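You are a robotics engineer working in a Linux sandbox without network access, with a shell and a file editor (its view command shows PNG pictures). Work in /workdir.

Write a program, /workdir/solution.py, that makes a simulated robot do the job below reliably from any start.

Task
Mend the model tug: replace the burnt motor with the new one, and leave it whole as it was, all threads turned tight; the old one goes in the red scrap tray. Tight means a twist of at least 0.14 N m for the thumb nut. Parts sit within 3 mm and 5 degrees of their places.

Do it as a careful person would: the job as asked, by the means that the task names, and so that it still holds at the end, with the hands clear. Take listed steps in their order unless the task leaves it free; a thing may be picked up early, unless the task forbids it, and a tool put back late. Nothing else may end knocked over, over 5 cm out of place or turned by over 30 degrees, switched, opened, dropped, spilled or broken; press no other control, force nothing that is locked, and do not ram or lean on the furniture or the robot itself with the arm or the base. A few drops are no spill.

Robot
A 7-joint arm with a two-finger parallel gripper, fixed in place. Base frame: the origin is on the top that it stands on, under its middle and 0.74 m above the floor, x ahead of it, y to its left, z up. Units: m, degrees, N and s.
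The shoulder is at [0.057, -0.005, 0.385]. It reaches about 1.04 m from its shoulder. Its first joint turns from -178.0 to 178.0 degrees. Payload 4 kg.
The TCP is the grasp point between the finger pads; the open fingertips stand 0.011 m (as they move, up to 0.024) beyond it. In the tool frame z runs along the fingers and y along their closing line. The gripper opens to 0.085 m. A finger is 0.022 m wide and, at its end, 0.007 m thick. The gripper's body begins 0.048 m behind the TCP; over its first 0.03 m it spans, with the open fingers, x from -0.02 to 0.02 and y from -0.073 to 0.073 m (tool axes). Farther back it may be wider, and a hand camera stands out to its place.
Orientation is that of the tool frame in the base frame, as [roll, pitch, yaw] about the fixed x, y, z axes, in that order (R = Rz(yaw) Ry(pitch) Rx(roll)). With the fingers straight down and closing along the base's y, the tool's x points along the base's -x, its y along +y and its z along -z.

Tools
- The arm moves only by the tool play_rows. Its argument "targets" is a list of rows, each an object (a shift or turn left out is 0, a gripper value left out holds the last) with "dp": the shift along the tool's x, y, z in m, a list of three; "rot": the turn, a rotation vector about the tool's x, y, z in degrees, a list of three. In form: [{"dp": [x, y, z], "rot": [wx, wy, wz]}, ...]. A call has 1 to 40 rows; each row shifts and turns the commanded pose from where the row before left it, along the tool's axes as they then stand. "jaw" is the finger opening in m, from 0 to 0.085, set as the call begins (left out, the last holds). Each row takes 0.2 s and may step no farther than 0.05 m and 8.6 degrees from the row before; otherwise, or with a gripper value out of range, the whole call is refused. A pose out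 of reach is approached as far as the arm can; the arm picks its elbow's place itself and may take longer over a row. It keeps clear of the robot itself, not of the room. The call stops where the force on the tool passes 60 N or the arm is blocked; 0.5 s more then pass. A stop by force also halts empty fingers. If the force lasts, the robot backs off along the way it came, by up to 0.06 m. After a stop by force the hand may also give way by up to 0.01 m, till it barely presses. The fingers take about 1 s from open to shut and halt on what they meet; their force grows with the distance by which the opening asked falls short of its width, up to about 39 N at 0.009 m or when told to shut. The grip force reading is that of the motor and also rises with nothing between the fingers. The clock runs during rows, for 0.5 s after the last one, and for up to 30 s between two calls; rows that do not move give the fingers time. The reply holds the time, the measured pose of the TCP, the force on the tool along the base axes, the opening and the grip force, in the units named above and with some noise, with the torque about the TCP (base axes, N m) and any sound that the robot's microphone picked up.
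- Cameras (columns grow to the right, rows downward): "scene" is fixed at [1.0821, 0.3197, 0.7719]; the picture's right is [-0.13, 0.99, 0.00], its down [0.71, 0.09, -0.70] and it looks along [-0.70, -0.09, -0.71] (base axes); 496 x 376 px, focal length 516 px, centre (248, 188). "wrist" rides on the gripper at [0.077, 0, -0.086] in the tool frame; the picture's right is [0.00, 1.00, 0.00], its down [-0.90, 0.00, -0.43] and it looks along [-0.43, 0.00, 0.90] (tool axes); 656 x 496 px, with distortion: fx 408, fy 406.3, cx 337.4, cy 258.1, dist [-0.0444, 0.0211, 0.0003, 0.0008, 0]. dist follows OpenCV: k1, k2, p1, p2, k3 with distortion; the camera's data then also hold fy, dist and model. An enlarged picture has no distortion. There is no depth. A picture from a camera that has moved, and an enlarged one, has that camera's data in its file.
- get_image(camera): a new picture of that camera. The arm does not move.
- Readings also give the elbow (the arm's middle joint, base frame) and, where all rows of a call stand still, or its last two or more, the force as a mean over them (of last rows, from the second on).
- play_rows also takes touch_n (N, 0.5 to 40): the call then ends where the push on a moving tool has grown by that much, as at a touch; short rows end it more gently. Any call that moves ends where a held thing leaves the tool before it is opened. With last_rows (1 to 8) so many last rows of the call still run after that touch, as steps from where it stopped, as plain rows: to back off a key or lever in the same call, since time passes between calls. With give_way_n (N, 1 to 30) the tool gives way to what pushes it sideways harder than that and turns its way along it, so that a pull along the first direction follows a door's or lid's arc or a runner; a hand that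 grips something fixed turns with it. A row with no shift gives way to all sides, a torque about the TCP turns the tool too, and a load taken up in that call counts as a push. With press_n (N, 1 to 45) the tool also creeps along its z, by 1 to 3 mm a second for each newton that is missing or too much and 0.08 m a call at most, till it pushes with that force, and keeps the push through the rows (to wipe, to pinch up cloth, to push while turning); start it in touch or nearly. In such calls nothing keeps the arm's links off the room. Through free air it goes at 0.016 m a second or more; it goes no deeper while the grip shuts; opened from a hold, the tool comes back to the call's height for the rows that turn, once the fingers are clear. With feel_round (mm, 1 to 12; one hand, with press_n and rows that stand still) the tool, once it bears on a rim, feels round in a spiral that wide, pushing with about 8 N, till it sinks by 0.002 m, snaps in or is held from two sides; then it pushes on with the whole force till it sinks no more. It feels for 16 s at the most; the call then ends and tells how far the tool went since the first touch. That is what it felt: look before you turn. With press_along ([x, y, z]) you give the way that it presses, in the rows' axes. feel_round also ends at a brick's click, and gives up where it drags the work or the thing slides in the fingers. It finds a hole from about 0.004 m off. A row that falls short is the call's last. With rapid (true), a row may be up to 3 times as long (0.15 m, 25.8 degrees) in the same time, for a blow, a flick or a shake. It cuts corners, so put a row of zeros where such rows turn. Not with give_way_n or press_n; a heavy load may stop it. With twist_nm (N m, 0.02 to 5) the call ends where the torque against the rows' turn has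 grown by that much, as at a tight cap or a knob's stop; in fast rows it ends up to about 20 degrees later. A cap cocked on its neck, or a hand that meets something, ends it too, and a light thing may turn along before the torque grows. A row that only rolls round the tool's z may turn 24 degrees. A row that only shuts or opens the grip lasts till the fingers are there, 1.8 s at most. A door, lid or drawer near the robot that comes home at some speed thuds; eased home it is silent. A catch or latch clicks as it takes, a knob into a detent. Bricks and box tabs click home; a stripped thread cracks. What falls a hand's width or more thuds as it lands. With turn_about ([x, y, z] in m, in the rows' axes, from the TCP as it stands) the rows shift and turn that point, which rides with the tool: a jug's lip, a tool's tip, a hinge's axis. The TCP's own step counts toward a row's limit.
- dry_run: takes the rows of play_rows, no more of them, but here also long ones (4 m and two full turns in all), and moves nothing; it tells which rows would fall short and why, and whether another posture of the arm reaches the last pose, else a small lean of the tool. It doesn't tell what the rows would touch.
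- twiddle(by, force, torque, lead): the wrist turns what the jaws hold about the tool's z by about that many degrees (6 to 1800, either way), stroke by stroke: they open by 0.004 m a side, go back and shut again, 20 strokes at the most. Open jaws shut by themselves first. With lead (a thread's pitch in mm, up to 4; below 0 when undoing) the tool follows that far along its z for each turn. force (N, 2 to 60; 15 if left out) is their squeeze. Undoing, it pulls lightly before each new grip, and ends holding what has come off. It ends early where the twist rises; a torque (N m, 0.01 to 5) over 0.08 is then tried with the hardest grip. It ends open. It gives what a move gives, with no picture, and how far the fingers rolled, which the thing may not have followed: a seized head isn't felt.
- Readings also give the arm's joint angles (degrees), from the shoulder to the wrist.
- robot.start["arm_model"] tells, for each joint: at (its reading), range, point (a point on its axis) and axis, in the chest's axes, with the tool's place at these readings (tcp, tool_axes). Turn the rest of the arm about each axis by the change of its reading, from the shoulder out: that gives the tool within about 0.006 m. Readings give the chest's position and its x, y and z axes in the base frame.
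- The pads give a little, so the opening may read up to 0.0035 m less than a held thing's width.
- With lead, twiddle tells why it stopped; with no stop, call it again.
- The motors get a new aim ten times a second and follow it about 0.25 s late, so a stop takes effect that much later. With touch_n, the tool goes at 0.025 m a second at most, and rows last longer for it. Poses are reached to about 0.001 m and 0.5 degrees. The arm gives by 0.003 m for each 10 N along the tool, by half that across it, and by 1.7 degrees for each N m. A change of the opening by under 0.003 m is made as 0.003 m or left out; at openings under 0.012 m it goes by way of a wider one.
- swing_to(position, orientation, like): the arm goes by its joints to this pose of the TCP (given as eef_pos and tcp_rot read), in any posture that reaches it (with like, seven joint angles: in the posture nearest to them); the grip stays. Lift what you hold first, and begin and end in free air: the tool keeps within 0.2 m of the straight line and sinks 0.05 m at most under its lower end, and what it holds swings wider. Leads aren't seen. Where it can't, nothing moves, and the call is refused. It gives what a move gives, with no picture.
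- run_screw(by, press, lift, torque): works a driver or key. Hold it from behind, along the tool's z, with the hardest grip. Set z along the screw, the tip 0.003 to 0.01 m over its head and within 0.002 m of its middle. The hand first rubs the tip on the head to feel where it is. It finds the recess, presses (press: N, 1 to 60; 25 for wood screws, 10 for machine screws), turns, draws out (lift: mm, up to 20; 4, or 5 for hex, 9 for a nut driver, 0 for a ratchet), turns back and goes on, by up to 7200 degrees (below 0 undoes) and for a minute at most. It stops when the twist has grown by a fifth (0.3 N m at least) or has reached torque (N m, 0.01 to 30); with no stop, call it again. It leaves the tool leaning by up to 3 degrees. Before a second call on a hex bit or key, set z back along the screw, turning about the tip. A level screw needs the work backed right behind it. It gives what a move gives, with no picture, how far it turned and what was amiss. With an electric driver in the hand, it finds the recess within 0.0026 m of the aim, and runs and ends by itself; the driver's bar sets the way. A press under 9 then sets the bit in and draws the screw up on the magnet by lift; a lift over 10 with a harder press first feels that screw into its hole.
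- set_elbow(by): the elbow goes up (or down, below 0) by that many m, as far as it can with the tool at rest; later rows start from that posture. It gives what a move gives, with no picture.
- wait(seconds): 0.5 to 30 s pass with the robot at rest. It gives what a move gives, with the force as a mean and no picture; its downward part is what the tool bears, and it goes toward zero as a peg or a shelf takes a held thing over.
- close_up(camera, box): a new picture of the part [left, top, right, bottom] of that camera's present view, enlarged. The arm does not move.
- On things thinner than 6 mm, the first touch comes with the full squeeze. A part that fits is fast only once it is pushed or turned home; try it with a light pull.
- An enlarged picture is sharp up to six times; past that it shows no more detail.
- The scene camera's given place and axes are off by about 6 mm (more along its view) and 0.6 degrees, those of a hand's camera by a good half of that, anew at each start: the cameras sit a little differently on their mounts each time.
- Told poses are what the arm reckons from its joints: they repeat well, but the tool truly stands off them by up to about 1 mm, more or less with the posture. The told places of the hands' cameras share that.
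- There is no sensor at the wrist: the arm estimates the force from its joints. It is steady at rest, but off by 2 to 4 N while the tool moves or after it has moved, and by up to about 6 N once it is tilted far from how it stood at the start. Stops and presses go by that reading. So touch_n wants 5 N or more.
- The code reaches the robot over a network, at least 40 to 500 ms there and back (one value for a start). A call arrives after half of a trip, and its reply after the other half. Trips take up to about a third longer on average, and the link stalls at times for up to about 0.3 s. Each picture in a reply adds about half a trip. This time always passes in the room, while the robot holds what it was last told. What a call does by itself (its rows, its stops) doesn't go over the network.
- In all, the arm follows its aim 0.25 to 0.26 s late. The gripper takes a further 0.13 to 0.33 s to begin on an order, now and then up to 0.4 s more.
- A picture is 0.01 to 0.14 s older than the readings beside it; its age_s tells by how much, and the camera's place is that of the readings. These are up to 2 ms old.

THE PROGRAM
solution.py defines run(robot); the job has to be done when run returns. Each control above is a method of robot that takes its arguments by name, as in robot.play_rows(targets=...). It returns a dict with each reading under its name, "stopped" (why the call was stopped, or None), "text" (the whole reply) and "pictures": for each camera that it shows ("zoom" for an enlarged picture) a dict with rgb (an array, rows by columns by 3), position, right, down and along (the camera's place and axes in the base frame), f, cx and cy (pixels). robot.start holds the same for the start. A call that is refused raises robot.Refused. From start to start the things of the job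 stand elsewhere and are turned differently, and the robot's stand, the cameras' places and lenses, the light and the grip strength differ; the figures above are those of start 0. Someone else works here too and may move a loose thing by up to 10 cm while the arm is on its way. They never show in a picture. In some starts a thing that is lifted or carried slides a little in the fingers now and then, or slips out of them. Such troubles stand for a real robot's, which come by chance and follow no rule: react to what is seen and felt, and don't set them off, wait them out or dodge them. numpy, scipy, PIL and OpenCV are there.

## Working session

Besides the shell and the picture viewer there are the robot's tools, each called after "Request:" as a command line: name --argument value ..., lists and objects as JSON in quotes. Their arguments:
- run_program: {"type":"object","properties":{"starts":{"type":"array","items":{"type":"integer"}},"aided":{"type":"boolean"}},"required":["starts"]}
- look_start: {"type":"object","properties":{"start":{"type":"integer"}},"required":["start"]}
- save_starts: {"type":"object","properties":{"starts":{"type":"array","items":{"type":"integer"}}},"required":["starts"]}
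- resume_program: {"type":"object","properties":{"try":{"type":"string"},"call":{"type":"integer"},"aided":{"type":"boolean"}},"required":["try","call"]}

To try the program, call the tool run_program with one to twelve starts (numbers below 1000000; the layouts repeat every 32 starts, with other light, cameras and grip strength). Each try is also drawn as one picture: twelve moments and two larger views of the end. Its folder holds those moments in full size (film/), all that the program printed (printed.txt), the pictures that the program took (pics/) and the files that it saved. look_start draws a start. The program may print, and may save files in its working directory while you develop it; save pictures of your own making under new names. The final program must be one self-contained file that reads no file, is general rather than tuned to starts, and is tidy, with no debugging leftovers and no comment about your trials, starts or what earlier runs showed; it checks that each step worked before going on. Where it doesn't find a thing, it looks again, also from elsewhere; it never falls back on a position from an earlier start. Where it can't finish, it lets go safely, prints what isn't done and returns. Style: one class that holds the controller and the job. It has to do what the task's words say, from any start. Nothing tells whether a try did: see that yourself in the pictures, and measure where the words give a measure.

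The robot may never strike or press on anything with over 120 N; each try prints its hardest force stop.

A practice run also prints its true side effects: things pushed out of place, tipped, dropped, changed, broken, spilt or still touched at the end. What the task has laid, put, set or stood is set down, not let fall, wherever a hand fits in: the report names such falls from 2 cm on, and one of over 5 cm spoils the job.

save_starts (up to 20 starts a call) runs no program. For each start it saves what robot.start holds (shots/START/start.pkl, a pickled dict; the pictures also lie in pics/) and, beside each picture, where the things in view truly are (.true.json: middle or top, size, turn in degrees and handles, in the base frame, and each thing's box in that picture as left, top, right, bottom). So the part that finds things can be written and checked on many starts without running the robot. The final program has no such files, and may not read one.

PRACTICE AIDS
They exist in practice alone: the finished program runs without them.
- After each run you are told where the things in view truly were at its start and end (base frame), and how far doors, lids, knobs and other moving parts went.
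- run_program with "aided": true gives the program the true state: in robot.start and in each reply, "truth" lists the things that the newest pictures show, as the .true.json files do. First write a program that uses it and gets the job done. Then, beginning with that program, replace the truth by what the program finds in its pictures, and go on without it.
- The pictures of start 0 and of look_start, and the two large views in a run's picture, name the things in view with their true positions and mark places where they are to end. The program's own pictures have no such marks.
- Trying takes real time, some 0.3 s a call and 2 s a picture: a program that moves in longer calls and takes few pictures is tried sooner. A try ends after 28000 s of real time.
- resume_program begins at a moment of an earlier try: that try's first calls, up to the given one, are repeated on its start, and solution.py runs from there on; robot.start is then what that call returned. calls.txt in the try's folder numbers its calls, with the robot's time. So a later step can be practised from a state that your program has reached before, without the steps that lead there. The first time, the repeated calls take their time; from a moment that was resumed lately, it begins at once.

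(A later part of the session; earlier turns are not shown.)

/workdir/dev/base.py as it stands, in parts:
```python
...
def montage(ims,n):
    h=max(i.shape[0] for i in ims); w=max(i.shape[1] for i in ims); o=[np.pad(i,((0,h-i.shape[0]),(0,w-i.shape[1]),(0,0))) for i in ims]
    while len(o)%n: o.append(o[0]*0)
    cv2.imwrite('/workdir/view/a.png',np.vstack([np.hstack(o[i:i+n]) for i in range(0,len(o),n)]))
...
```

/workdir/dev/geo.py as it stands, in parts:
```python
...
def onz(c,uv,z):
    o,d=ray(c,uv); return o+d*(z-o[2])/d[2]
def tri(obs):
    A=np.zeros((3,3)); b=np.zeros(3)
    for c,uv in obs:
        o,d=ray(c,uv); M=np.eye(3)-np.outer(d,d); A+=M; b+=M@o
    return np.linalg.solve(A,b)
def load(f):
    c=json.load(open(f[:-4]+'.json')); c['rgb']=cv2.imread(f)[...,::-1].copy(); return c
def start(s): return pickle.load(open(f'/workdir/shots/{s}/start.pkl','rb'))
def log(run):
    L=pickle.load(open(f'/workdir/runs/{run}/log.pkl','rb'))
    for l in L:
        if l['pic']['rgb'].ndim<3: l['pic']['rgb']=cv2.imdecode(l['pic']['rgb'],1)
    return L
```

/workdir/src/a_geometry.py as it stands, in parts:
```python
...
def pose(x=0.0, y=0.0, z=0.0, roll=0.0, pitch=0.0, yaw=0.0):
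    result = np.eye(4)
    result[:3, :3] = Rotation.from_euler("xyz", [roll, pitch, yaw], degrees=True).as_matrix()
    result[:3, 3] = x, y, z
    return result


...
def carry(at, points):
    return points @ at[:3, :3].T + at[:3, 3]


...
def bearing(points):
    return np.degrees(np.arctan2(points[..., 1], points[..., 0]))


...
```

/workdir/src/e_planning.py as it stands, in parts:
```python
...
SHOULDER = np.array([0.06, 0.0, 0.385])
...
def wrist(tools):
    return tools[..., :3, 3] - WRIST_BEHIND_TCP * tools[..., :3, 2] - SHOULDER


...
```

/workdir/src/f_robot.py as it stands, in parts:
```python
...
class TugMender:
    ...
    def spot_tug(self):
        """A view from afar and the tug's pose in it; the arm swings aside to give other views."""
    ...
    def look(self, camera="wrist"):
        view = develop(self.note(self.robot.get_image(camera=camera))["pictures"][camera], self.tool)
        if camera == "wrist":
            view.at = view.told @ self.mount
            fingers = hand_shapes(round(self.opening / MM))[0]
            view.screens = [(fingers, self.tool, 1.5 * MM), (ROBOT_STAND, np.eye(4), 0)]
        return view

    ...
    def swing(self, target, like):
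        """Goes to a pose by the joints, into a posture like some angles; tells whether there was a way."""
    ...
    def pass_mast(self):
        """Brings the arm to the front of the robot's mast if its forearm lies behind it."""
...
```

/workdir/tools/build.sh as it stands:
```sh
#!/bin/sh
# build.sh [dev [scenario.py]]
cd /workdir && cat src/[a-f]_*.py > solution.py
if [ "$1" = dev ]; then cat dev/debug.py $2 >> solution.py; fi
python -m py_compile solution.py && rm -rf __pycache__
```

View /workdir/runs/060_start1/film.png

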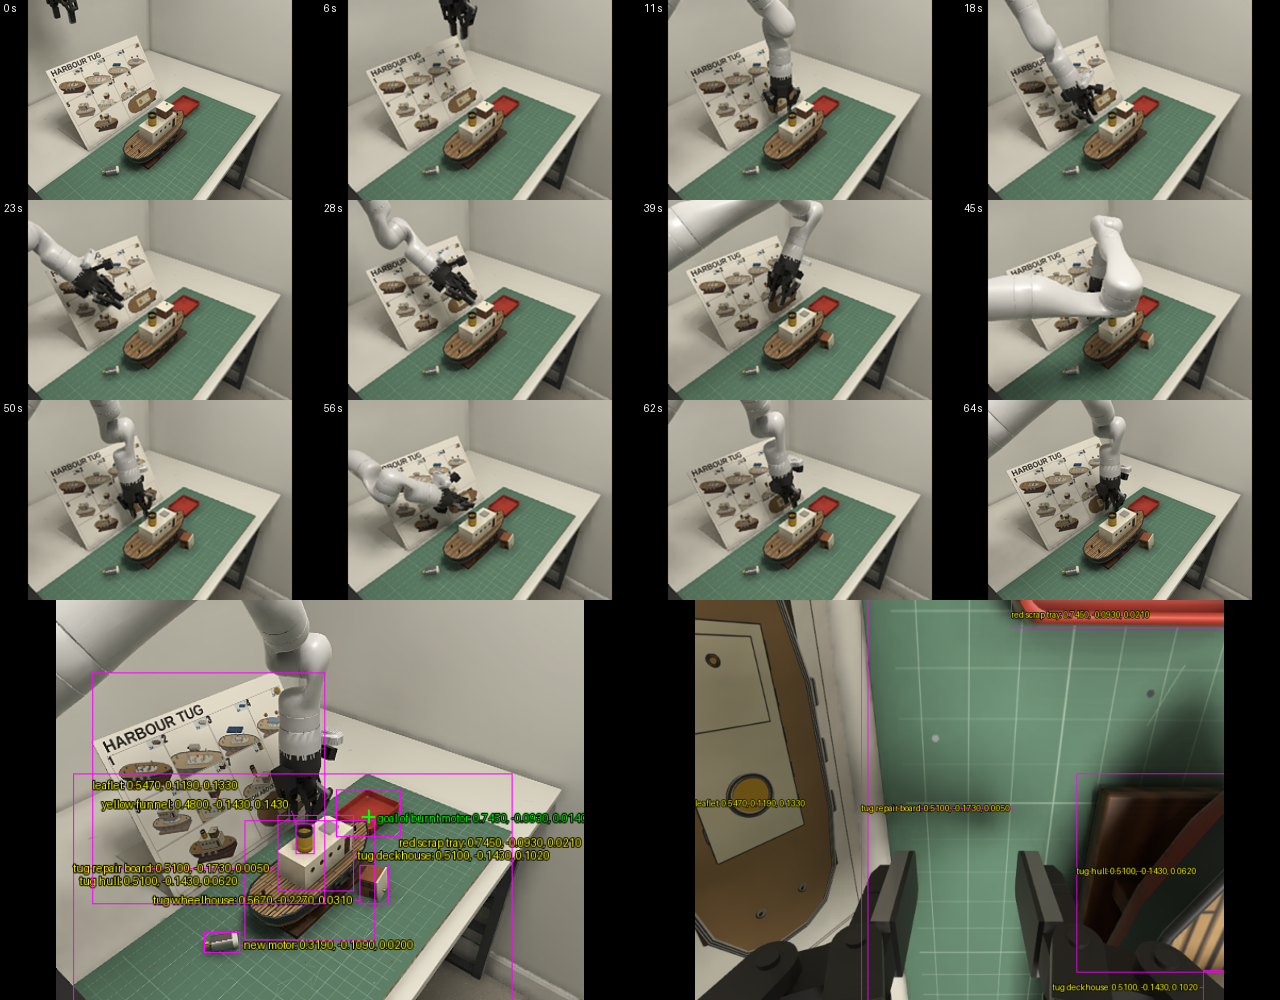

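```bash
cd /workdir && cat > dev/sc_room.py <<'EOF'
def scenario(m):
    scene,H=m.spot_tug(); m.board=H; m.pass_mast()
    h=float(bearing(H[:3,3]-SHOULDER))
    print('tug',H[:3,3],bearing(H[:3,0]))
    for p,yaw,up in (((0.05,-0.02,0.40),90,25),((0.05,-0.02,0.40),135,25),((0.1,-0.02,0.45),45,25),((-0.1,-0.05,0.45),90,35)):
        z=(H@pose(yaw=yaw)@pose(pitch=-(up-25))) [:3,0]
        t=H@pose(*p,yaw=yaw)@pose(pitch=90-(up-25))
        print(m.swing(t,[h-30,30,0,100,90,90,0]),m.reply['joint angles'],m.reply['stopped'])
        m.look()
EOF
tools/build.sh dev dev/sc_room.py; python - <<'EOF'
import cv2,glob,numpy as np
ims=[]
for s in range(32):
    im=cv2.resize(cv2.imread(glob.glob(f'/workdir/shots/{s}/pics/*scene.png')[0]),(310,235),interpolation=cv2.INTER_AREA); cv2.putText(im,str(s),(4,20),0,0.7,(255,0,255),2); ims.append(im)
ims+=[ims[0]*0]*4
cv2.imwrite('/workdir/view/b.png',np.vstack([np.hstack(ims[i:i+6]) for i in range(0,36,6)]))
EOF
```

```text
(no output)
```

Request:
run_program --starts '[1]' --aided true

```text
start 1: the program ran to its end; ended at 24 s after 9 calls; force stops 0; side effects: none; picture: runs/061_start1/film.png
truly, at the start (base frame, m): new motor middle [0.319, -0.109, 0.02], turned -37.0 degrees; tug deckhouse middle [0.51, -0.143, 0.102], turned 0.0 degrees; tug wheelhouse middle [0.544, -0.143, 0.143], turned 0.0 degrees; yellow funnel middle [0.48, -0.143, 0.143], turned 0.0 degrees; tug tray top [0.745, -0.093, 0.014], turned 0.0 degrees; leaflet middle [0.545, 0.121, 0.133], turned 0.0 degrees
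truly, at the end (base frame, m): tug wheelhouse middle [0.544, -0.143, 0.143], turned 0.0 degrees; tug tray top [0.745, -0.093, 0.014], turned 0.0 degrees
tug [ 0.5 -0.1  0. ] -0.13059471447272486
True [-59.7, 85.6, -77.1, 40.9, -10.6, 109.6, -84.5] None
False [-59.7, 85.6, -77.1, 40.9, -10.6, 109.6, -84.5] None
True [-85.7, 76.8, -82.2, 92.1, -22.5, 41.2, -77.5] None
True [-82.0, 83.1, -77.0, 68.0, -19.0, 106.7, -83.3] None
t 24.2 pics 5
```

View /workdir/view/b.png

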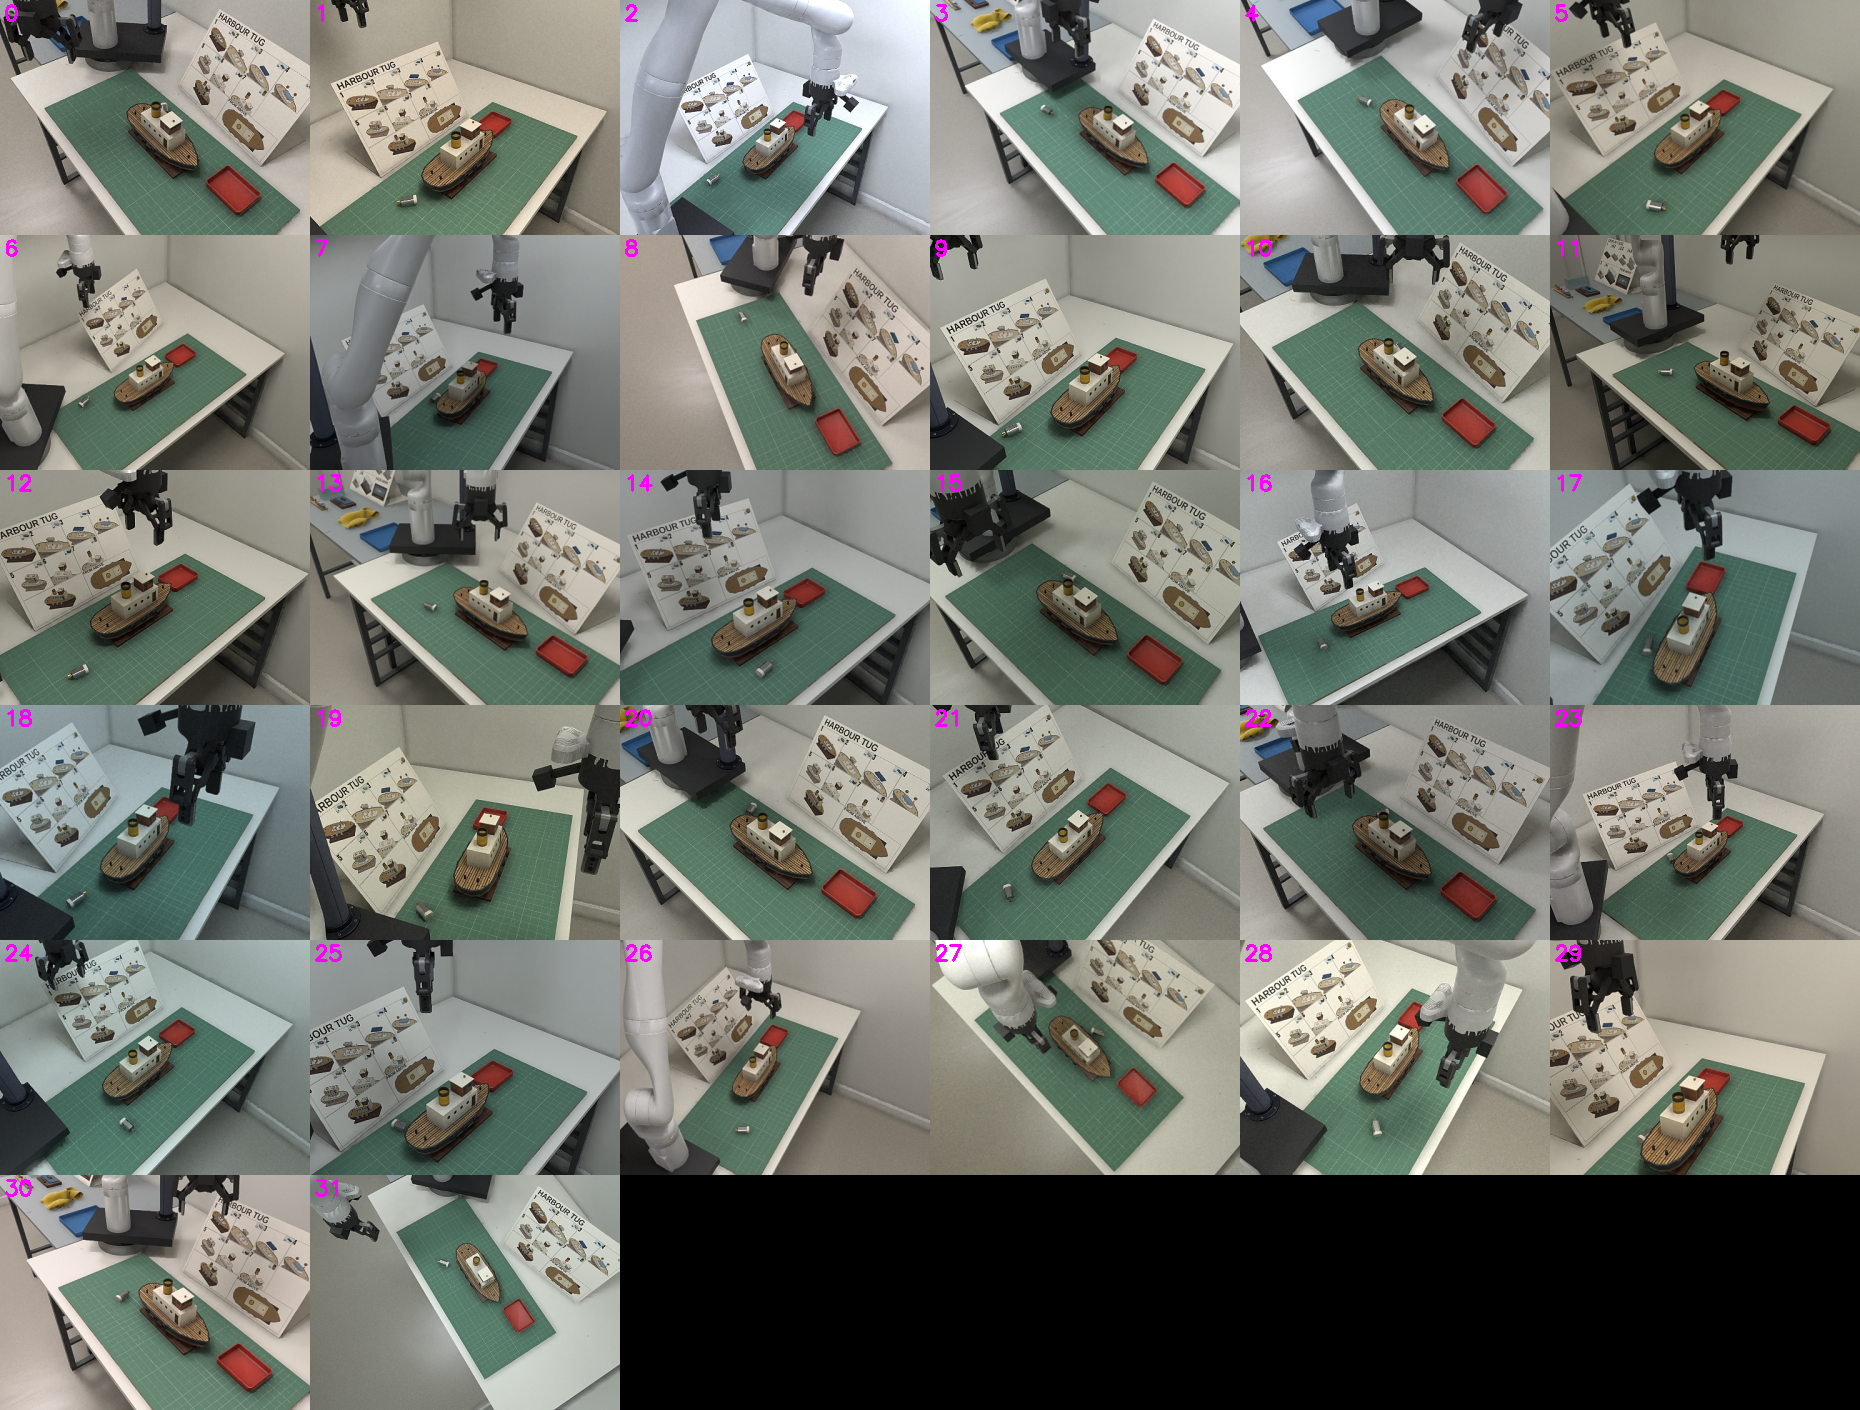

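```bash
cd /workdir && python - <<'EOF'
exec(open('/workdir/dev/base.py').read())
L=geo.log('061_start1'); ims=[l['pic']['rgb'][...,::-1].copy() for l in L[1:]]
for l in L[1:]: print(l['pic']['position'],l['pic']['along'],l['pic']['down'])
montage(ims,2)
EOF
```

```text
[ 0.56 -0.25  0.32] [0.   0.9  0.43] [-0.   -0.43  0.9 ]
[ 0.56 -0.25  0.32] [0.   0.9  0.43] [-0.   -0.43  0.9 ]
[ 0.55 -0.22  0.37] [0.64 0.64 0.43] [-0.31 -0.3   0.9 ]
[ 0.41 -0.26  0.36] [0.   0.82 0.58] [ 0.   -0.58  0.82]
```

View /workdir/view/a.png

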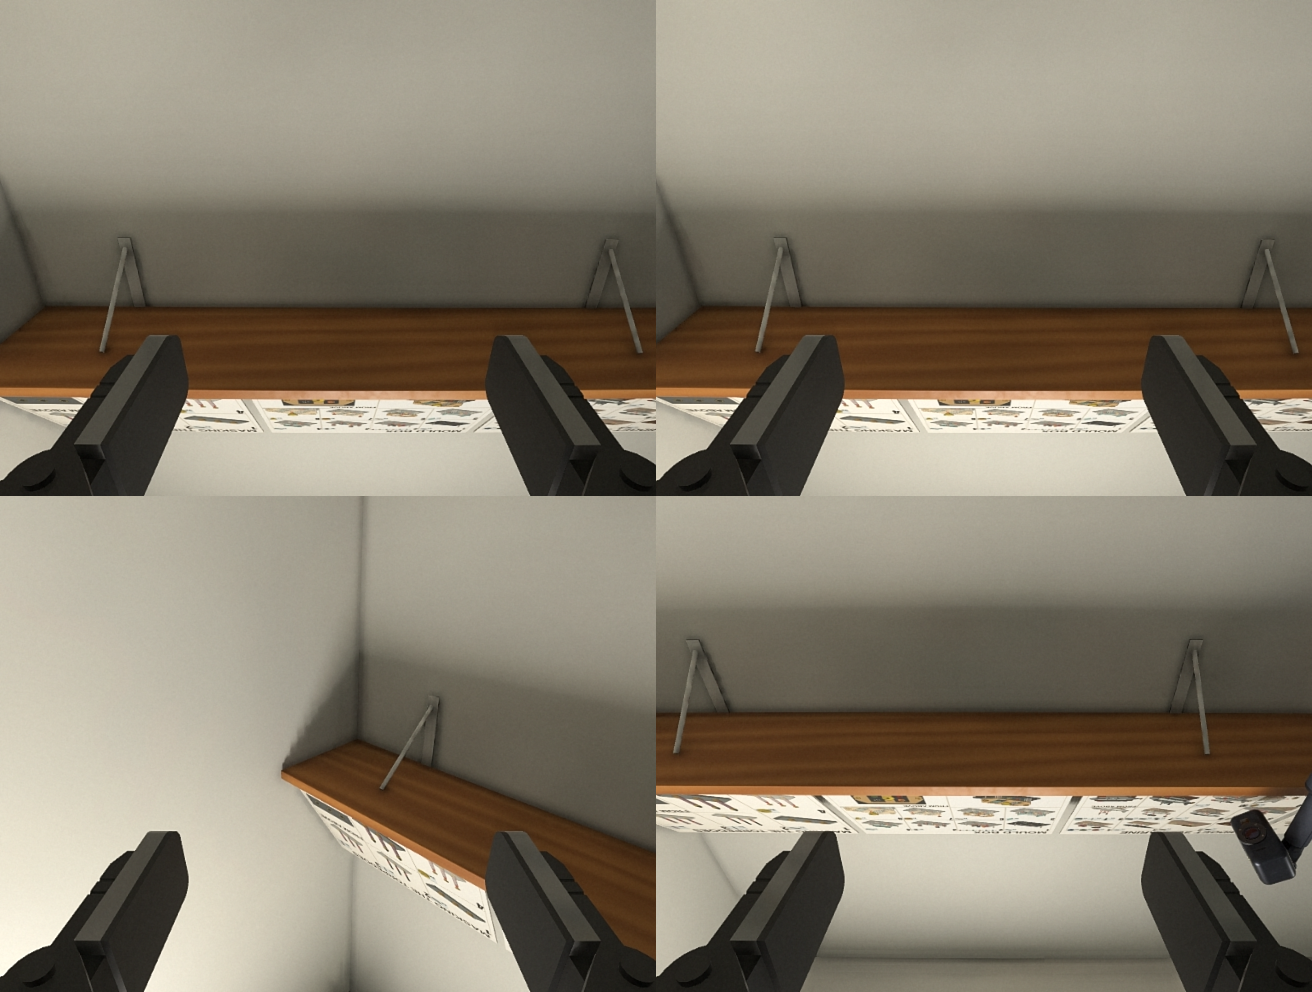

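```bash
cd /workdir && python - <<'EOF'
exec(open('/workdir/dev/base.py').read())
np.set_printoptions(precision=3)
L=geo.log('061_start1'); c=[l['pic'] for l in L[1:]]; H=pose(.51,-.143); T=lambda p:carry(inverse(H),p)
print('bracket foot bow',T(geo.tri([(c[0],(125,238)),(c[2],(434,201)),(c[3],(37,144))])))
print('bracket foot stern',T(geo.tri([(c[0],(612,241)),(c[3],(540,144))])))
print('strut end bow',T(geo.tri([(c[0],(102,351)),(c[2],(382,292)),(c[3],(20,257))])))
s=geo.tri([(c[0],(640,353)),(c[3],(551,257))]); print('strut end stern',T(s))
z=geo.tri([(c[0],(102,351)),(c[2],(382,292)),(c[3],(20,257))])[2]
for k,uv in ((0,(330,390)),(3,(330,291)),(2,(283,275)),(0,(330,307)),(3,(330,217)),(2,(357,244))): print(k,uv,T(geo.onz(c[k],uv,z)))
for s in range(32):
    st=geo.start(s); print(s,end=' ')
    T_=json.load(open(glob.glob(f'/workdir/shots/{s}/pics/*scene.true.json')[0])); T_=T_['things']; d=[t for t in T_ if t['name']=='tug deckhouse'][0]
    B=inverse(pose(*d['centre'][:2],yaw=d['yaw'])); tool=pose(*st['eef_pos'],*st['tcp_rot'])
    print('shoulder',carry(B,SHOULDER)[:2],'elbow',carry(B,np.array(st['elbow'])),'wrist',carry(B,wrist(tool)+SHOULDER))
EOF
```

```text
bracket foot bow [0.432 0.57  0.603]
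bracket foot stern [-0.456  0.577  0.608]
strut end bow [0.433 0.426 0.744]
strut end stern [-0.456  0.433  0.751]
0 (330, 390) [0.06  0.34  0.744]
3 (330, 291) [-0.088  0.338  0.744]
2 (283, 275) [0.607 0.341 0.744]
0 (330, 307) [0.064 0.564 0.744]
3 (330, 217) [-0.084  0.558  0.744]
2 (357, 244) [0.607 0.554 0.744]
0 shoulder [-0.468  0.1  ] elbow [-0.413 -0.134  0.73 ] wrist [-0.114 -0.218  0.681]
1 shoulder [-0.45   0.143] elbow [-0.258  0.188  0.757] wrist [-0.027  0.392  0.696]
2 shoulder [-0.51   0.003] elbow [-0.336 -0.086  0.758] wrist [-0.082 -0.226  0.636]
3 shoulder [-0.51   0.033] elbow [-0.385 -0.022  0.783] wrist [-0.091 -0.096  0.7  ]
4 shoulder [-0.45   0.143] elbow [-0.24   0.028  0.731] wrist [0.033 0.172 0.668]
5 shoulder [-0.45   0.043] elbow [-0.293  0.002  0.773] wrist [-0.071  0.199  0.669]
6 shoulder [-0.467  0.05 ] elbow [-0.337  0.092  0.783] wrist [-0.071  0.228  0.685]
7 shoulder [-0.467  0.001] elbow [-0.294 -0.102  0.754] wrist [ 0.007 -0.125  0.665]
8 shoulder [-0.467  0.135] elbow [-0.344  0.122  0.787] wrist [-0.05   0.091  0.677]
9 shoulder [-0.51   0.083] elbow [-0.369  0.049  0.78 ] wrist [-0.159  0.275  0.718]
10 shoulder [-0.468  0.1  ] elbow [-0.286  0.039  0.76 ] wrist [0.02  0.027 0.692]
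11 shoulder [-0.45   0.043] elbow [-0.335 -0.075  0.772] wrist [-0.101  0.13   0.723]
12 shoulder [-0.45   0.143] elbow [-0.259  0.112  0.759] wrist [-0.026 -0.075  0.662]
13 shoulder [-0.468  0.1  ] elbow [-0.331  0.003  0.77 ] wrist [-0.057 -0.002  0.616]
14 shoulder [-0.468  0.1  ] elbow [-0.342  0.081  0.786] wrist [-0.053  0.092  0.663]
15 shoulder [-0.45   0.043] elbow [-0.26  -0.005  0.757] wrist [-0.03  -0.21   0.698]
16 shoulder [-0.45   0.143] elbow [-0.366  0.052  0.787] wrist [-0.156 -0.165  0.697]
17 shoulder [-0.468  0.1  ] elbow [-0.303 -0.007  0.757] wrist [ 0.004 -0.029  0.692]
18 shoulder [-0.51   0.033] elbow [-0.429 -0.052  0.789] wrist [-0.191 -0.238  0.703]
19 shoulder [-0.51   0.083] elbow [-0.426 -0.043  0.777] wrist [-0.224 -0.226  0.62 ]
20 shoulder [-0.51   0.033] elbow [-0.396 -0.005  0.788] wrist [-0.096 -0.064  0.714]
21 shoulder [-0.467  0.05 ] elbow [-0.345  0.071  0.787] wrist [-0.057  0.166  0.707]
22 shoulder [-0.45   0.043] elbow [-0.232  0.022  0.744] wrist [-0.007 -0.163  0.625]
23 shoulder [-0.468  0.1  ] elbow [-0.453 -0.074  0.767] wrist [-0.155 -0.148  0.701]
24 shoulder [-0.51   0.033] elbow [-0.285  0.068  0.739] wrist [-0.051  0.241  0.619]
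25 shoulder [-0.468  0.1  ] elbow [-0.346  0.033  0.782] wrist [-0.041  0.022  0.71 ]
26 shoulder [-0.45   0.043] elbow [-0.241  0.131  0.739] wrist [ 0.031 -0.004  0.658]
27 shoulder [-0.51   0.083] elbow [-0.325 -0.001  0.753] wrist [-0.053 -0.122  0.654]
28 shoulder [-0.51   0.083] elbow [-0.352 -0.072  0.743] wrist [-0.102 -0.216  0.618]
29 shoulder [-0.51   0.083] elbow [-0.363  0.075  0.779] wrist [-0.078  0.108  0.649]
30 shoulder [-0.468  0.1  ] elbow [-0.281  0.062  0.76 ] wrist [0.025 0.053 0.693]
31 shoulder [-0.468  0.1  ] elbow [-0.271 -0.009  0.74 ] wrist [-0.249 -0.306  0.638]
```

```bash
cd /workdir && ls && wc -l src/*.py && cat tools/build.sh && ls dev tools
```

```text
dev
final_051.py
pics
runs
shots
solution.py
src
src_034
src_041
src_045
src_051
start0
tools
view
  253 src/a_geometry.py
  153 src/b_models.py
  276 src/c_vision.py
  213 src/d_things.py
  166 src/e_planning.py
  842 src/f_robot.py
 1903 total
#!/bin/sh
# build.sh [dev [scenario.py]]
cd /workdir && cat src/[a-f]_*.py > solution.py
if [ "$1" = dev ]; then cat dev/debug.py $2 >> solution.py; fi
python -m py_compile solution.py && rm -rf __pycache__
dev:
base.py
bundle.py
check.py
crop.py
debug.py
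dim.pkl
flips0.pkl
flips1.pkl
geo.py
lib.py
mk1025.py
mkset.py
mock.py
models.py
mounts.pkl
plain.py
sc_1025.py
sc_drag.py
sc_drop.py
sc_elbow.py
sc_house.py
sc_probe.py
sc_pull.py
sc_room.py
sc_slips.py
sc_tight.py
sc_toss.py
t_drops.py
t_flip.py
t_flip2.py
t_flips.py
t_flipshow.py
t_house.py
t_nut.py
t_nut2.py
t_nut3.py
t_nut4.py
t_replay.py
t_seek.py
t_track.py
t_tug.py

tools:
build.sh
ed.py
ends.py
grid.py
inside.py
mk.sh
mont.py
show.py
studs.py
tab.py
```

```bash
cd /workdir && cat src/a_*.py src/b_*.py
```

```text
"""Replaces the burnt motor of the model tug and closes the tug again.

Every thing is modelled as a few convex prisms.  The same models serve to find
and measure things in the pictures and to plan grips that touch nothing else.
Poses are 4 x 4 matrices in metres; the shapes are written down in millimetres.
"""
from contextlib import suppress
from functools import cache
from itertools import islice, product
from types import SimpleNamespace

import cv2
import numpy as np
from numpy.linalg import inv as inverse
from scipy.optimize import least_squares
from scipy.spatial.transform import Rotation

MM = 0.001
UP = np.array([0.0, 0.0, 1.0])

# For each tint: log(red / green) and log(blue / green) against the mat's, their tolerance, the range of
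# log brightness against the mat's, and the way in RGB in which it stands out from what is around it.
TINTS = {
    "mat": (0.0, 0.0, 0.10, -1.2, 0.8, (0, 0, 0)),
    "white": (0.29, 0.07, 0.11, -0.75, 3.0, (1, 1, 2)),
    "steel": (0.29, 0.07, 0.14, -5.0, 3.0, (0, 0, 0)),
    "dark": (0.35, 0.06, 0.16, -5.0, -0.35, (-1, -1, -1)),
    "wood": (0.47, -0.13, 0.13, -1.2, 0.8, (0, 0, 0)),
    "brown": (0.64, -0.02, 0.16, -1.8, 0.4, (0, 0, 0)),
    "yellow": (0.50, -0.66, 0.23, -1.3, 1.2, (1, 0, -1)),
    "brass": (0.46, -0.54, 0.19, -1.3, 3.0, (1, 0, -1)),
    "polished": (0.40, -0.54, 0.35, -2.5, 3.0, (0, 0, 0)),
    "blue": (-0.10, 0.45, 0.17, -1.5, 1.0, (-1, 0, 1)),
    "red": (0.90, 0.09, 0.22, -1.8, 0.6, (1, -1, 0)),
}


# ---------------------------------------------------------------- poses

def pose(x=0.0, y=0.0, z=0.0, roll=0.0, pitch=0.0, yaw=0.0):
    result = np.eye(4)
    result[:3, :3] = Rotation.from_euler("xyz", [roll, pitch, yaw], degrees=True).as_matrix()
    result[:3, 3] = x, y, z
    return result


def nudge(step):
    """Pose from a shift (m) and a rotation vector (rad)."""
    result = np.eye(4)
    result[:3, :3] = cv2.Rodrigues(np.array(step[3:], float))[0]
    result[:3, 3] = step[:3]
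    return result


def carry(at, points):
    return points @ at[:3, :3].T + at[:3, 3]


def shifted(at, shift):
    result = at.copy()
    result[:3, 3] += shift
    return result


def raised(at, height):
    return shifted(at, UP * height)


def at_height(at, height):
    return raised(at, height - at[2, 3])


def spun(at, turn):
    """The pose turned on the spot, about the fixed axes."""
    return shifted(turn @ shifted(at, -at[:3, 3]), at[:3, 3])


def turned(at, angle):
    return spun(at, pose(yaw=angle))


def leant(old, new):
    """The least turn that takes one direction to another."""
    return nudge(np.r_[0, 0, 0, unit(np.cross(old, new)) * np.arccos(np.clip(old @ new, -1, 1))])


def lean(at):
    """Angle of a pose's z axis from straight up."""
    return np.degrees(np.arccos(np.clip(at[2, 2], -1, 1)))


def bearing(points):
    return np.degrees(np.arctan2(points[..., 1], points[..., 0]))


def distance(a, b):
    return np.linalg.norm(a[:3, 3] - b[:3, 3])


def turn_between(a, b):
    return np.degrees(Rotation.from_matrix(a[:3, :3].T @ b[:3, :3]).magnitude())


def wrap(angle):
    return (angle + 180.0) % 360.0 - 180.0


def unit(vectors):
    return vectors / (np.linalg.norm(vectors, axis=-1, keepdims=True) + 1e-12)


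def ranked(guesses):
    """Some (likeness, pose) pairs, the best first."""
    return sorted(guesses, key=lambda guess: -guess[0])


def best(guesses):
    return (ranked(guesses) or [(0.0, None)])[0]


# ---------------------------------------------------------------- solids

def prism(outline, low, high, tint=None, sides=None, at=np.eye(4), seen=True):
    """Convex outline (counter-clockwise, mm) drawn out along z.

    tint is the colour of the two ends and sides that of the wall ("" where it
    mirrors its surroundings).  Unless seen, its edges are not looked for.
    """
    outline = np.array(outline, float) * MM
    count = len(outline)
    rings = [carry(at, np.c_[outline, np.full(count, z * MM)]) for z in (low, high)]
    up = at[:3, 2]
    walls = unit(np.cross(np.roll(rings[0], -1, 0) - rings[0], up))
    faces = [(np.array([rings[0][i - 1], rings[0][i], rings[1][i], rings[1][i - 1]]), walls[i - 1],
              tint if sides is None else sides) for i in range(count)]
    bottom, top = (rings[0], -up, tint), (rings[1], up, tint)
    edges = []
    for i in range(count):
        edges += [(rings[0][i - 1], rings[0][i], faces[i], bottom), (rings[1][i - 1], rings[1][i], faces[i], top),
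                  (rings[0][i - 1], rings[1][i - 1], faces[i], faces[i - 1])]
    return SimpleNamespace(edges=edges, faces=faces + [bottom, top], seen=seen, corners=np.vstack(rings))


def rectangle(x0, x1, y0, y1):
    (x0, x1), (y0, y1) = sorted((x0, x1)), sorted((y0, y1))
    return [(x0, y0), (x1, y0), (x1, y1), (x0, y1)]


def box(x0, x1, y0, y1, *args, **options):
    return prism(rectangle(x0, x1, y0, y1), *args, **options)


def circle(radius, x=0.0, y=0.0, corners=24):
    angles = np.arange(corners) * 2 * np.pi / corners
    return np.c_[x + radius * np.cos(angles), y + radius * np.sin(angles)]


def rod(a, b, radius, tint):
    a, b = np.array(a, float), np.array(b, float)
    at = pose(*a * MM, 0, 90, np.degrees(np.arctan2(b[1] - a[1], b[0] - a[0])))
    solid = prism(circle(radius, corners=14), 0, np.linalg.norm(b - a), tint, at=at)
    solid.edges = solid.edges[2::3]
    return solid


def mark(outline, height, at, tint=None):
    """A patch or a hollow on a face at this height; its rim is seen like a low ridge, from one side only."""
    solid = prism(outline, height - 0.5, height + 0.1, tint, "", at=at)
    solid.edges = [(a, b, *[(None, unit(top[1] + slope * wall[1]), None) for slope in (0.3, -0.3)])
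                   for a, b, wall, top in solid.edges[1::3]]
    return solid


def spread(corners, normal, spacing):
    """Points that cover a convex face evenly."""
    middle = corners.mean(0)
    u = unit(corners[1] - corners[0])
    axes = np.array([u, np.cross(normal, u)])
    flat = (corners - middle) @ axes.T
    lines = []
    for low, high in zip(flat.min(0), flat.max(0)):
        count = max(1, round((high - low) / spacing))
        lines.append(low + (np.arange(count) + 0.5) * (high - low) / count)
    grid = np.array(list(product(*lines)))
    inside = [cv2.pointPolygonTest(flat.astype(np.float32), tuple(p), False) >= 0 for p in grid]
    return middle + grid[inside] @ axes


def shape(solids, spacing):
    """Gathers solids into planes, points along their edges and points on their skin."""
    planes, first, rim, skin, outer = [], [], [], [], []
    for solid in solids:
        first.append(len(planes))
        planes += [np.r_[normal, -normal @ corners[0]] for corners, normal, _ in solid.faces]
        outer.append(solid.corners)
        for a, b, left, right in solid.edges:
            length = np.linalg.norm(b - a)
            count = max(1, round(length / (spacing * MM)))
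            points = a + np.outer((np.arange(count) + 0.5) / count, b - a)
            outer.append(points)
            if solid.seen:
                weight = min(1.0, length / (spacing * MM))
                keys = [TINTS[face[2]][5] if face[2] else (0, 0, 0) for face in (left, right)]
                rim += [np.r_[p, unit(b - a), left[1], right[1], weight, keys[0], keys[1]] for p in points]
        for corners, normal, tint in solid.faces:
            if tint:
                skin += [(p, normal, tint) for p in spread(corners, normal, 2 * spacing * MM)]
    rim = np.array(rim).reshape(-1, 19)
    outer = np.vstack(outer)
    return SimpleNamespace(
        planes=np.array(planes), first=np.array(first), outer=outer,
        low=outer.min(0), high=outer.max(0), corners=[solid.corners for solid in solids],
        rim=rim[:, :3], along=rim[:, 3:6], left=rim[:, 6:9], right=rim[:, 9:12], weight=rim[:, 12],
        left_key=rim[:, 13:16], right_key=rim[:, 16:19],
        sharp=(rim[:, 6:9] * rim[:, 9:12]).sum(1) < 0.85,
        skin=np.array([s[0] for s in skin]).reshape(-1, 3),
        outward=np.array([s[1] for s in skin]).reshape(-1, 3),
        tints=np.array([list(TINTS).index(s[2]) for s in skin], int))


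def clearance(points, form, at):
    """Rough distance of each point from a shape; below zero inside it."""
    heights = carry(inverse(at), points) @ form.planes[:, :3].T + form.planes[:, 3]
    return np.maximum.reduceat(heights, form.first, 1).min(1)


def hidden(points, eye, form, at, swell):
    """Tells for each point whether a shape, swollen by so much, hides it from the eye."""
    back = inverse(at)
    near = carry(back, points) @ form.planes[:, :3].T + form.planes[:, 3] - swell
    far = form.planes[:, :3] @ carry(back, eye) + form.planes[:, 3] - swell
    cross = near / np.where(near == far, 1e-12, near - far)
    enter = np.where(near > 0, np.where(far < 0, cross, 2.0), 0.0)
    leave = np.where((near <= 0) & (far > 0), cross, 1.0)
    return (np.maximum.reduceat(enter, form.first, 1)
            < np.minimum.reduceat(leave, form.first, 1)).any(1)


def gap(form, at, other, other_at, limit):
    """Rough distance between two shapes, where it is less than limit."""
    for a, a_at, b, b_at in ((form, at, other, other_at), (other, other_at, form, at)):
        points = carry(inverse(b_at) @ a_at, a.outer)
        near = points[((points > b.low - limit) & (points < b.high + limit)).all(1)]
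        if len(near):
            limit = min(limit, clearance(near, b, np.eye(4)).min())
            if limit <= 0:
                break
    return limit


def resting(form, at, level):
    """The pose moved up or down till the shape's lowest point is at a level."""
    return raised(at, level - carry(at, form.outer)[:, 2].min())


# ---------------------------------------------------------------- the things

MAT_TOP, DECK_TOP, TRAY_FLOOR = 0.010, 0.072, 0.014
STUDS = {"fore nut": (40, 13), "aft nut": (-40, -13)}
SIGNS = list(product((1, -1), repeat=2))
ALONG_X = pose(roll=90, yaw=90)


def hull_solids():
    """The hull on its stand; the origin is on the table under the motor, x points to the bow."""
    port = [(-145, 12), (-135, 32), (-110, 46), (-60, 53), (30, 53), (80, 43), (120, 24), (145, 3)]
    deck = [(x, -y) for x, y in port] + port[::-1]
    plain = {"seen": False}
    return ([prism(deck, 45, 71.9, "wood", "", **plain), prism(np.multiply(deck, 0.8), 20, 45, **plain),
             box(-88, 88, -42, 42, 10, 22, **plain), box(-59.4, 59.4, -25, 25, 72, 75, "white", ""),
             box(20.4, 23.4, -8, 8, 75, 87.5, **plain), box(-34, -21, -7, 7, 75, 79, **plain)]
            + [rod((*a, 72.1), (*b, 72.1), 1.9, "dark") for a, b in zip(deck, deck[1:] + deck[:1])]
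            + [box(52 * s, 60 * s, 18 * t, 25.5 * t, 75, 82, **plain) for s, t in SIGNS]
            + [box(13 * s, 19 * s, 12.5 * t, 16.4 * t, 75, 86.5, **plain) for s, t in SIGNS]
            + [prism(circle(3, x, y, 8), 75, 114, **plain) for x, y in STUDS.values()]
            + [prism(circle(3, x, y, 8), 72, 85, **plain) for x, y in ((113, 0), (-112, 16), (-112, -16))])


def deckhouse_solids(at=np.eye(4)):
    """The walls, the open underside, the doors and the pegs for the funnel and the wheelhouse."""
    return [box(-63.4, 63.4, -28.9, 28.9, -25.5, 25, "white", at=at),
            mark(rectangle(-60.4, 60.4, -25.9, 25.9), 25.5, at @ pose(roll=180), "white"),
            *[mark(rectangle(40.3, 55.3, -25 * s, 12 * s), 28.9, at @ pose(roll=90 * s)) for s in (1, -1)],
            prism(circle(8.1, -30, 0, 16), 25, 34.5, at=at), box(21.3, 45.7, -11, 11, 25, 33.5, at=at)]


def wheelhouse_solids(at=np.eye(4)):
    """The roof, the walls, the lamp and the socket."""
    return [box(-22.8, 22.8, -21.8, 21.8, 14.5, 17.2, "white", at=at),
            box(-19.5, 19.5, -19.5, 19.5, -17.5, 14.5, "brown", at=at),
            prism(circle(2.9, 11.2, 0, 10), 17.2, 22.2, "polished", at=at),
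            mark(rectangle(-13, 13, -12, 12), 17.5, at @ pose(roll=180))]


def funnel_solids(at=np.eye(4)):
    """The wall, its black band and the bores at both ends."""
    return [prism(circle(13.4), -20, 12.2, "yellow", at=at), prism(circle(13.7), 12.2, 20, "", "dark", at=at),
            prism(circle(11.3), 0, 20.1, at=at), mark(circle(10), 20, at @ pose(roll=180))]


def motor_solids(cap, can, flats):
    section = np.delete(np.clip(circle(11.85), (-12, -9.8), (12, 9.8)), [5, 6, 7, 17, 18, 19], 0)
    return [prism(section, -20, 12.1, can, at=ALONG_X), prism(section, 12.1, 20, cap, at=ALONG_X),
            prism(circle(4.1, corners=14), -31, -24, "brass", at=ALONG_X),
            box(-19.9, 12, -6.1, 6.1, -9.9, 9.9, flats, "", seen=flats != can)]


def tray_solids():
    corner = circle(8, 50.3, 35.5, 12)[:4]
    rim = list(np.r_[corner, corner[::-1] * (-1, 1), -corner, corner[::-1] * (1, -1)])
    return ([box(-55, 55, -40, 40, 10, 14, "red", seen=False)]
            + [box(55 * s, 58.5 * s, -38, 38, 14, 30, "red", seen=False) for s in (1, -1)]
            + [box(-53, 53, 40 * s, 43.5 * s, 14, 30, "red", seen=False) for s in (1, -1)]
            + [rod((*a, 29.6), (*b, 29.6), 2, "red") for a, b in zip(rim, rim[1:] + rim[:1])])


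def tip_reach(opening):
    """How far the fingertips stand beyond the TCP; they swing forward as they shut."""
    return np.sqrt(0.0575 ** 2 - (opening / 2 - 0.0057) ** 2) - 0.033


@cache
def hand_shapes(opening_mm):
    """The fingers alone and the whole hand with its camera, in the tool frame."""
    w, tip = opening_mm / 2, tip_reach(opening_mm * MM) / MM
    swing = np.arcsin(37 / 57.5) - np.arcsin((w - 5.5) / 57.5) - 0.12
    y, z = 30.6 + 31.7 * np.cos(swing), 31.7 * np.sin(swing) - 83.5
    fingers = []
    for at in (ALONG_X, pose(yaw=180) @ ALONG_X):
        fingers += [box(w, w + 7.3, tip - 38, tip, -11, 11, at=at),
                    prism([(w + 2, tip - 45), (w + 17, tip - 45), (w + 16, tip - 26), (w + 13, tip - 18),
                           (w + 2, tip - 18)], -8, 8, at=at),
                    prism([(w, tip - 58), (w + 31, tip - 58), (w + 31, tip - 47), (w + 15, tip - 38),
                           (w, tip - 38)], -14, 14, at=at),
                    prism([(6, -95), (30, -95), (w + 16, tip - 48), (w, tip - 50)], -20, 20, at=at),
                    prism([(30, -95), (y + 4, z - 9), (y + 8, z), (w + 33, tip - 49), (w + 20, tip - 46)],
                          -14, 14, at=at)]
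    body = [box(-20, 20, -30, 30, -70, -48), box(-38, 38, -43, 43, -160, -70), box(60, 102, -22, 22, -122, -78),
            box(-55, 86, -45, 45, -165, -120), box(-56, -30, -30, 30, -127, -88),
            prism(circle(48, corners=8), -360, -165)]
    return shape(fingers, 8), shape(fingers + body, 8)


def part(solids, spacing, cues, twins=(np.eye(4),), rests=((0, 0),), pinches=(), turns=(np.eye(4),)):
    """A thing with the tints to seek it by, the turns that leave it alike and the ways it can lie.

    A pinch is the closing line (axis of the thing, or None for level and across its x axis), the width there,
    the point between the pads, how far the fingertips may reach past that point (all mm) and its cost.
    turns are those after which only its details tell it apart.
    """
    return SimpleNamespace(form=shape(solids, spacing), cues=cues.split(), pinches=pinches, twins=twins,
                           rests=[pose(0, 0, 0, *rest) for rest in rests], turns=turns)


def motor(cap, can, flats):
    return part(motor_solids(cap, can, flats), 2, cap + " brass", EITHER_FACE, [(0, 0), (90, 0), (0, 90)],
                [(1, 24, (0, 0, 0), (5, 2), 0), (0, 51, (-5.5, 0, 0), (5, 1), 20), (2, 20, (0, 0, 0), (5, 2), 30),
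                 (1, 24, (13, 0, 0), (4,), 35), (1, 24, (-13, 0, 0), (4,), 35), (None, 24, (0, 0, 0), (4,), 32)])


ROUND = [pose(yaw=yaw) for yaw in range(0, 360, 15)]
EITHER_END = [pose(), pose(yaw=180)]
EITHER_FACE = [pose(), pose(roll=180)]
ANY_FACE = [(0, 0), (180, 0), (90, 0), (-90, 0), (0, 90), (0, -90)]
NUT = part([prism(circle(11), -2.7, 7, "polished"), prism(circle(6.75, corners=20), -7, -2.6, "polished"),
            prism(circle(3.85, corners=16), -7.1, 7.1)], 2, "brass", ROUND, [(0, 0), (0, 180), (0, 90), (0, 48)],
           [(1, 21, (0, 0, 2), (6, 3, 0), 0), (2, 14, (0, 0, 0), (5,), 60)])
PARTS = {
    "hull": part(hull_solids(), 5, "wood"),
    "tray": part(tray_solids(), 4, "red", EITHER_END),
    "deckhouse": part(deckhouse_solids(), 4, "white", rests=ANY_FACE, turns=EITHER_END, pinches=[
        (1, 58, (0, 0, 13), (9,), 0), (1, 58, (42, 0, 0), (9,), 30), (1, 58, (-42, 0, 0), (9,), 30),
        (1, 58, (0, 0, 23), (3,), 60), (2, 51, (0, 15, 0), (9,), 30), (2, 51, (0, -15, 0), (9,), 30),
        (2, 51, (-52, 0, 0), (6,), 40), (2, 51, (56, 0, 0), (6,), 40)]),
    "wheelhouse": part(wheelhouse_solids(), 3, "brown", rests=ANY_FACE, turns=ROUND[::6], pinches=[
        (1, 44, (0, 0, 10), (8,), 0), (0, 46, (0, 0, 10), (8,), 0), (2, 40, (0, 0, 2.5), (8,), 30)]),
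    "funnel": part(funnel_solids(), 2.5, "yellow", ROUND, [(0, 0), (0, 180), (0, 90)], [
        (1, 27, (0, 0, 4), (8, 4), 0), (1, 27, (0, 0, -6), (8, 4), 10)]),
    "clamp": part([box(-50, 50, -22, 22, -3.95, 3.95, "blue"),
                   *[prism(circle(3.6, x, y, 16), -4.05, 4.05) for x, y in STUDS.values()]], 3, "blue",
                  EITHER_END, [(0, 0), (180, 0), (90, 0), (0, 90)], [
        (1, 44, (0, 0, 0), (2.5,), 0), (1, 44, (25, 0, 0), (2.5,), 25), (1, 44, (-25, 0, 0), (2.5,), 25),
        (2, 8, (0, 0, 0), (5,), 30)], EITHER_FACE),
    "fore nut": NUT,
    "aft nut": NUT,
    "burnt motor": motor("dark", "dark", "dark"),
    "new motor": motor("white", "", "steel"),
}

# Where each part belongs, on what.
SEATS = {
    "deckhouse": ("hull", pose(z=0.0975)),
    "wheelhouse": ("deckhouse", pose(x=0.034, z=0.043)),
    "funnel": ("deckhouse", pose(x=-0.030, z=0.0455)),
    "clamp": ("hull", pose(z=0.099)),
    "burnt motor": ("hull", pose(z=0.085)),
    "new motor": ("hull", pose(z=0.085)),
    **{nut: ("hull", pose(x * MM, y * MM, 0.110)) for nut, (x, y) in STUDS.items()},
}


def whole_tug(spacing, *more):
    house = SEATS["deckhouse"][1]
    wheelhouse, funnel = (house @ SEATS[name][1] for name in ("wheelhouse", "funnel"))
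    return shape(hull_solids() + deckhouse_solids(house)[:1] + wheelhouse_solids(wheelhouse)[:2]
                 + funnel_solids(funnel)[:3] + list(more), spacing)
```

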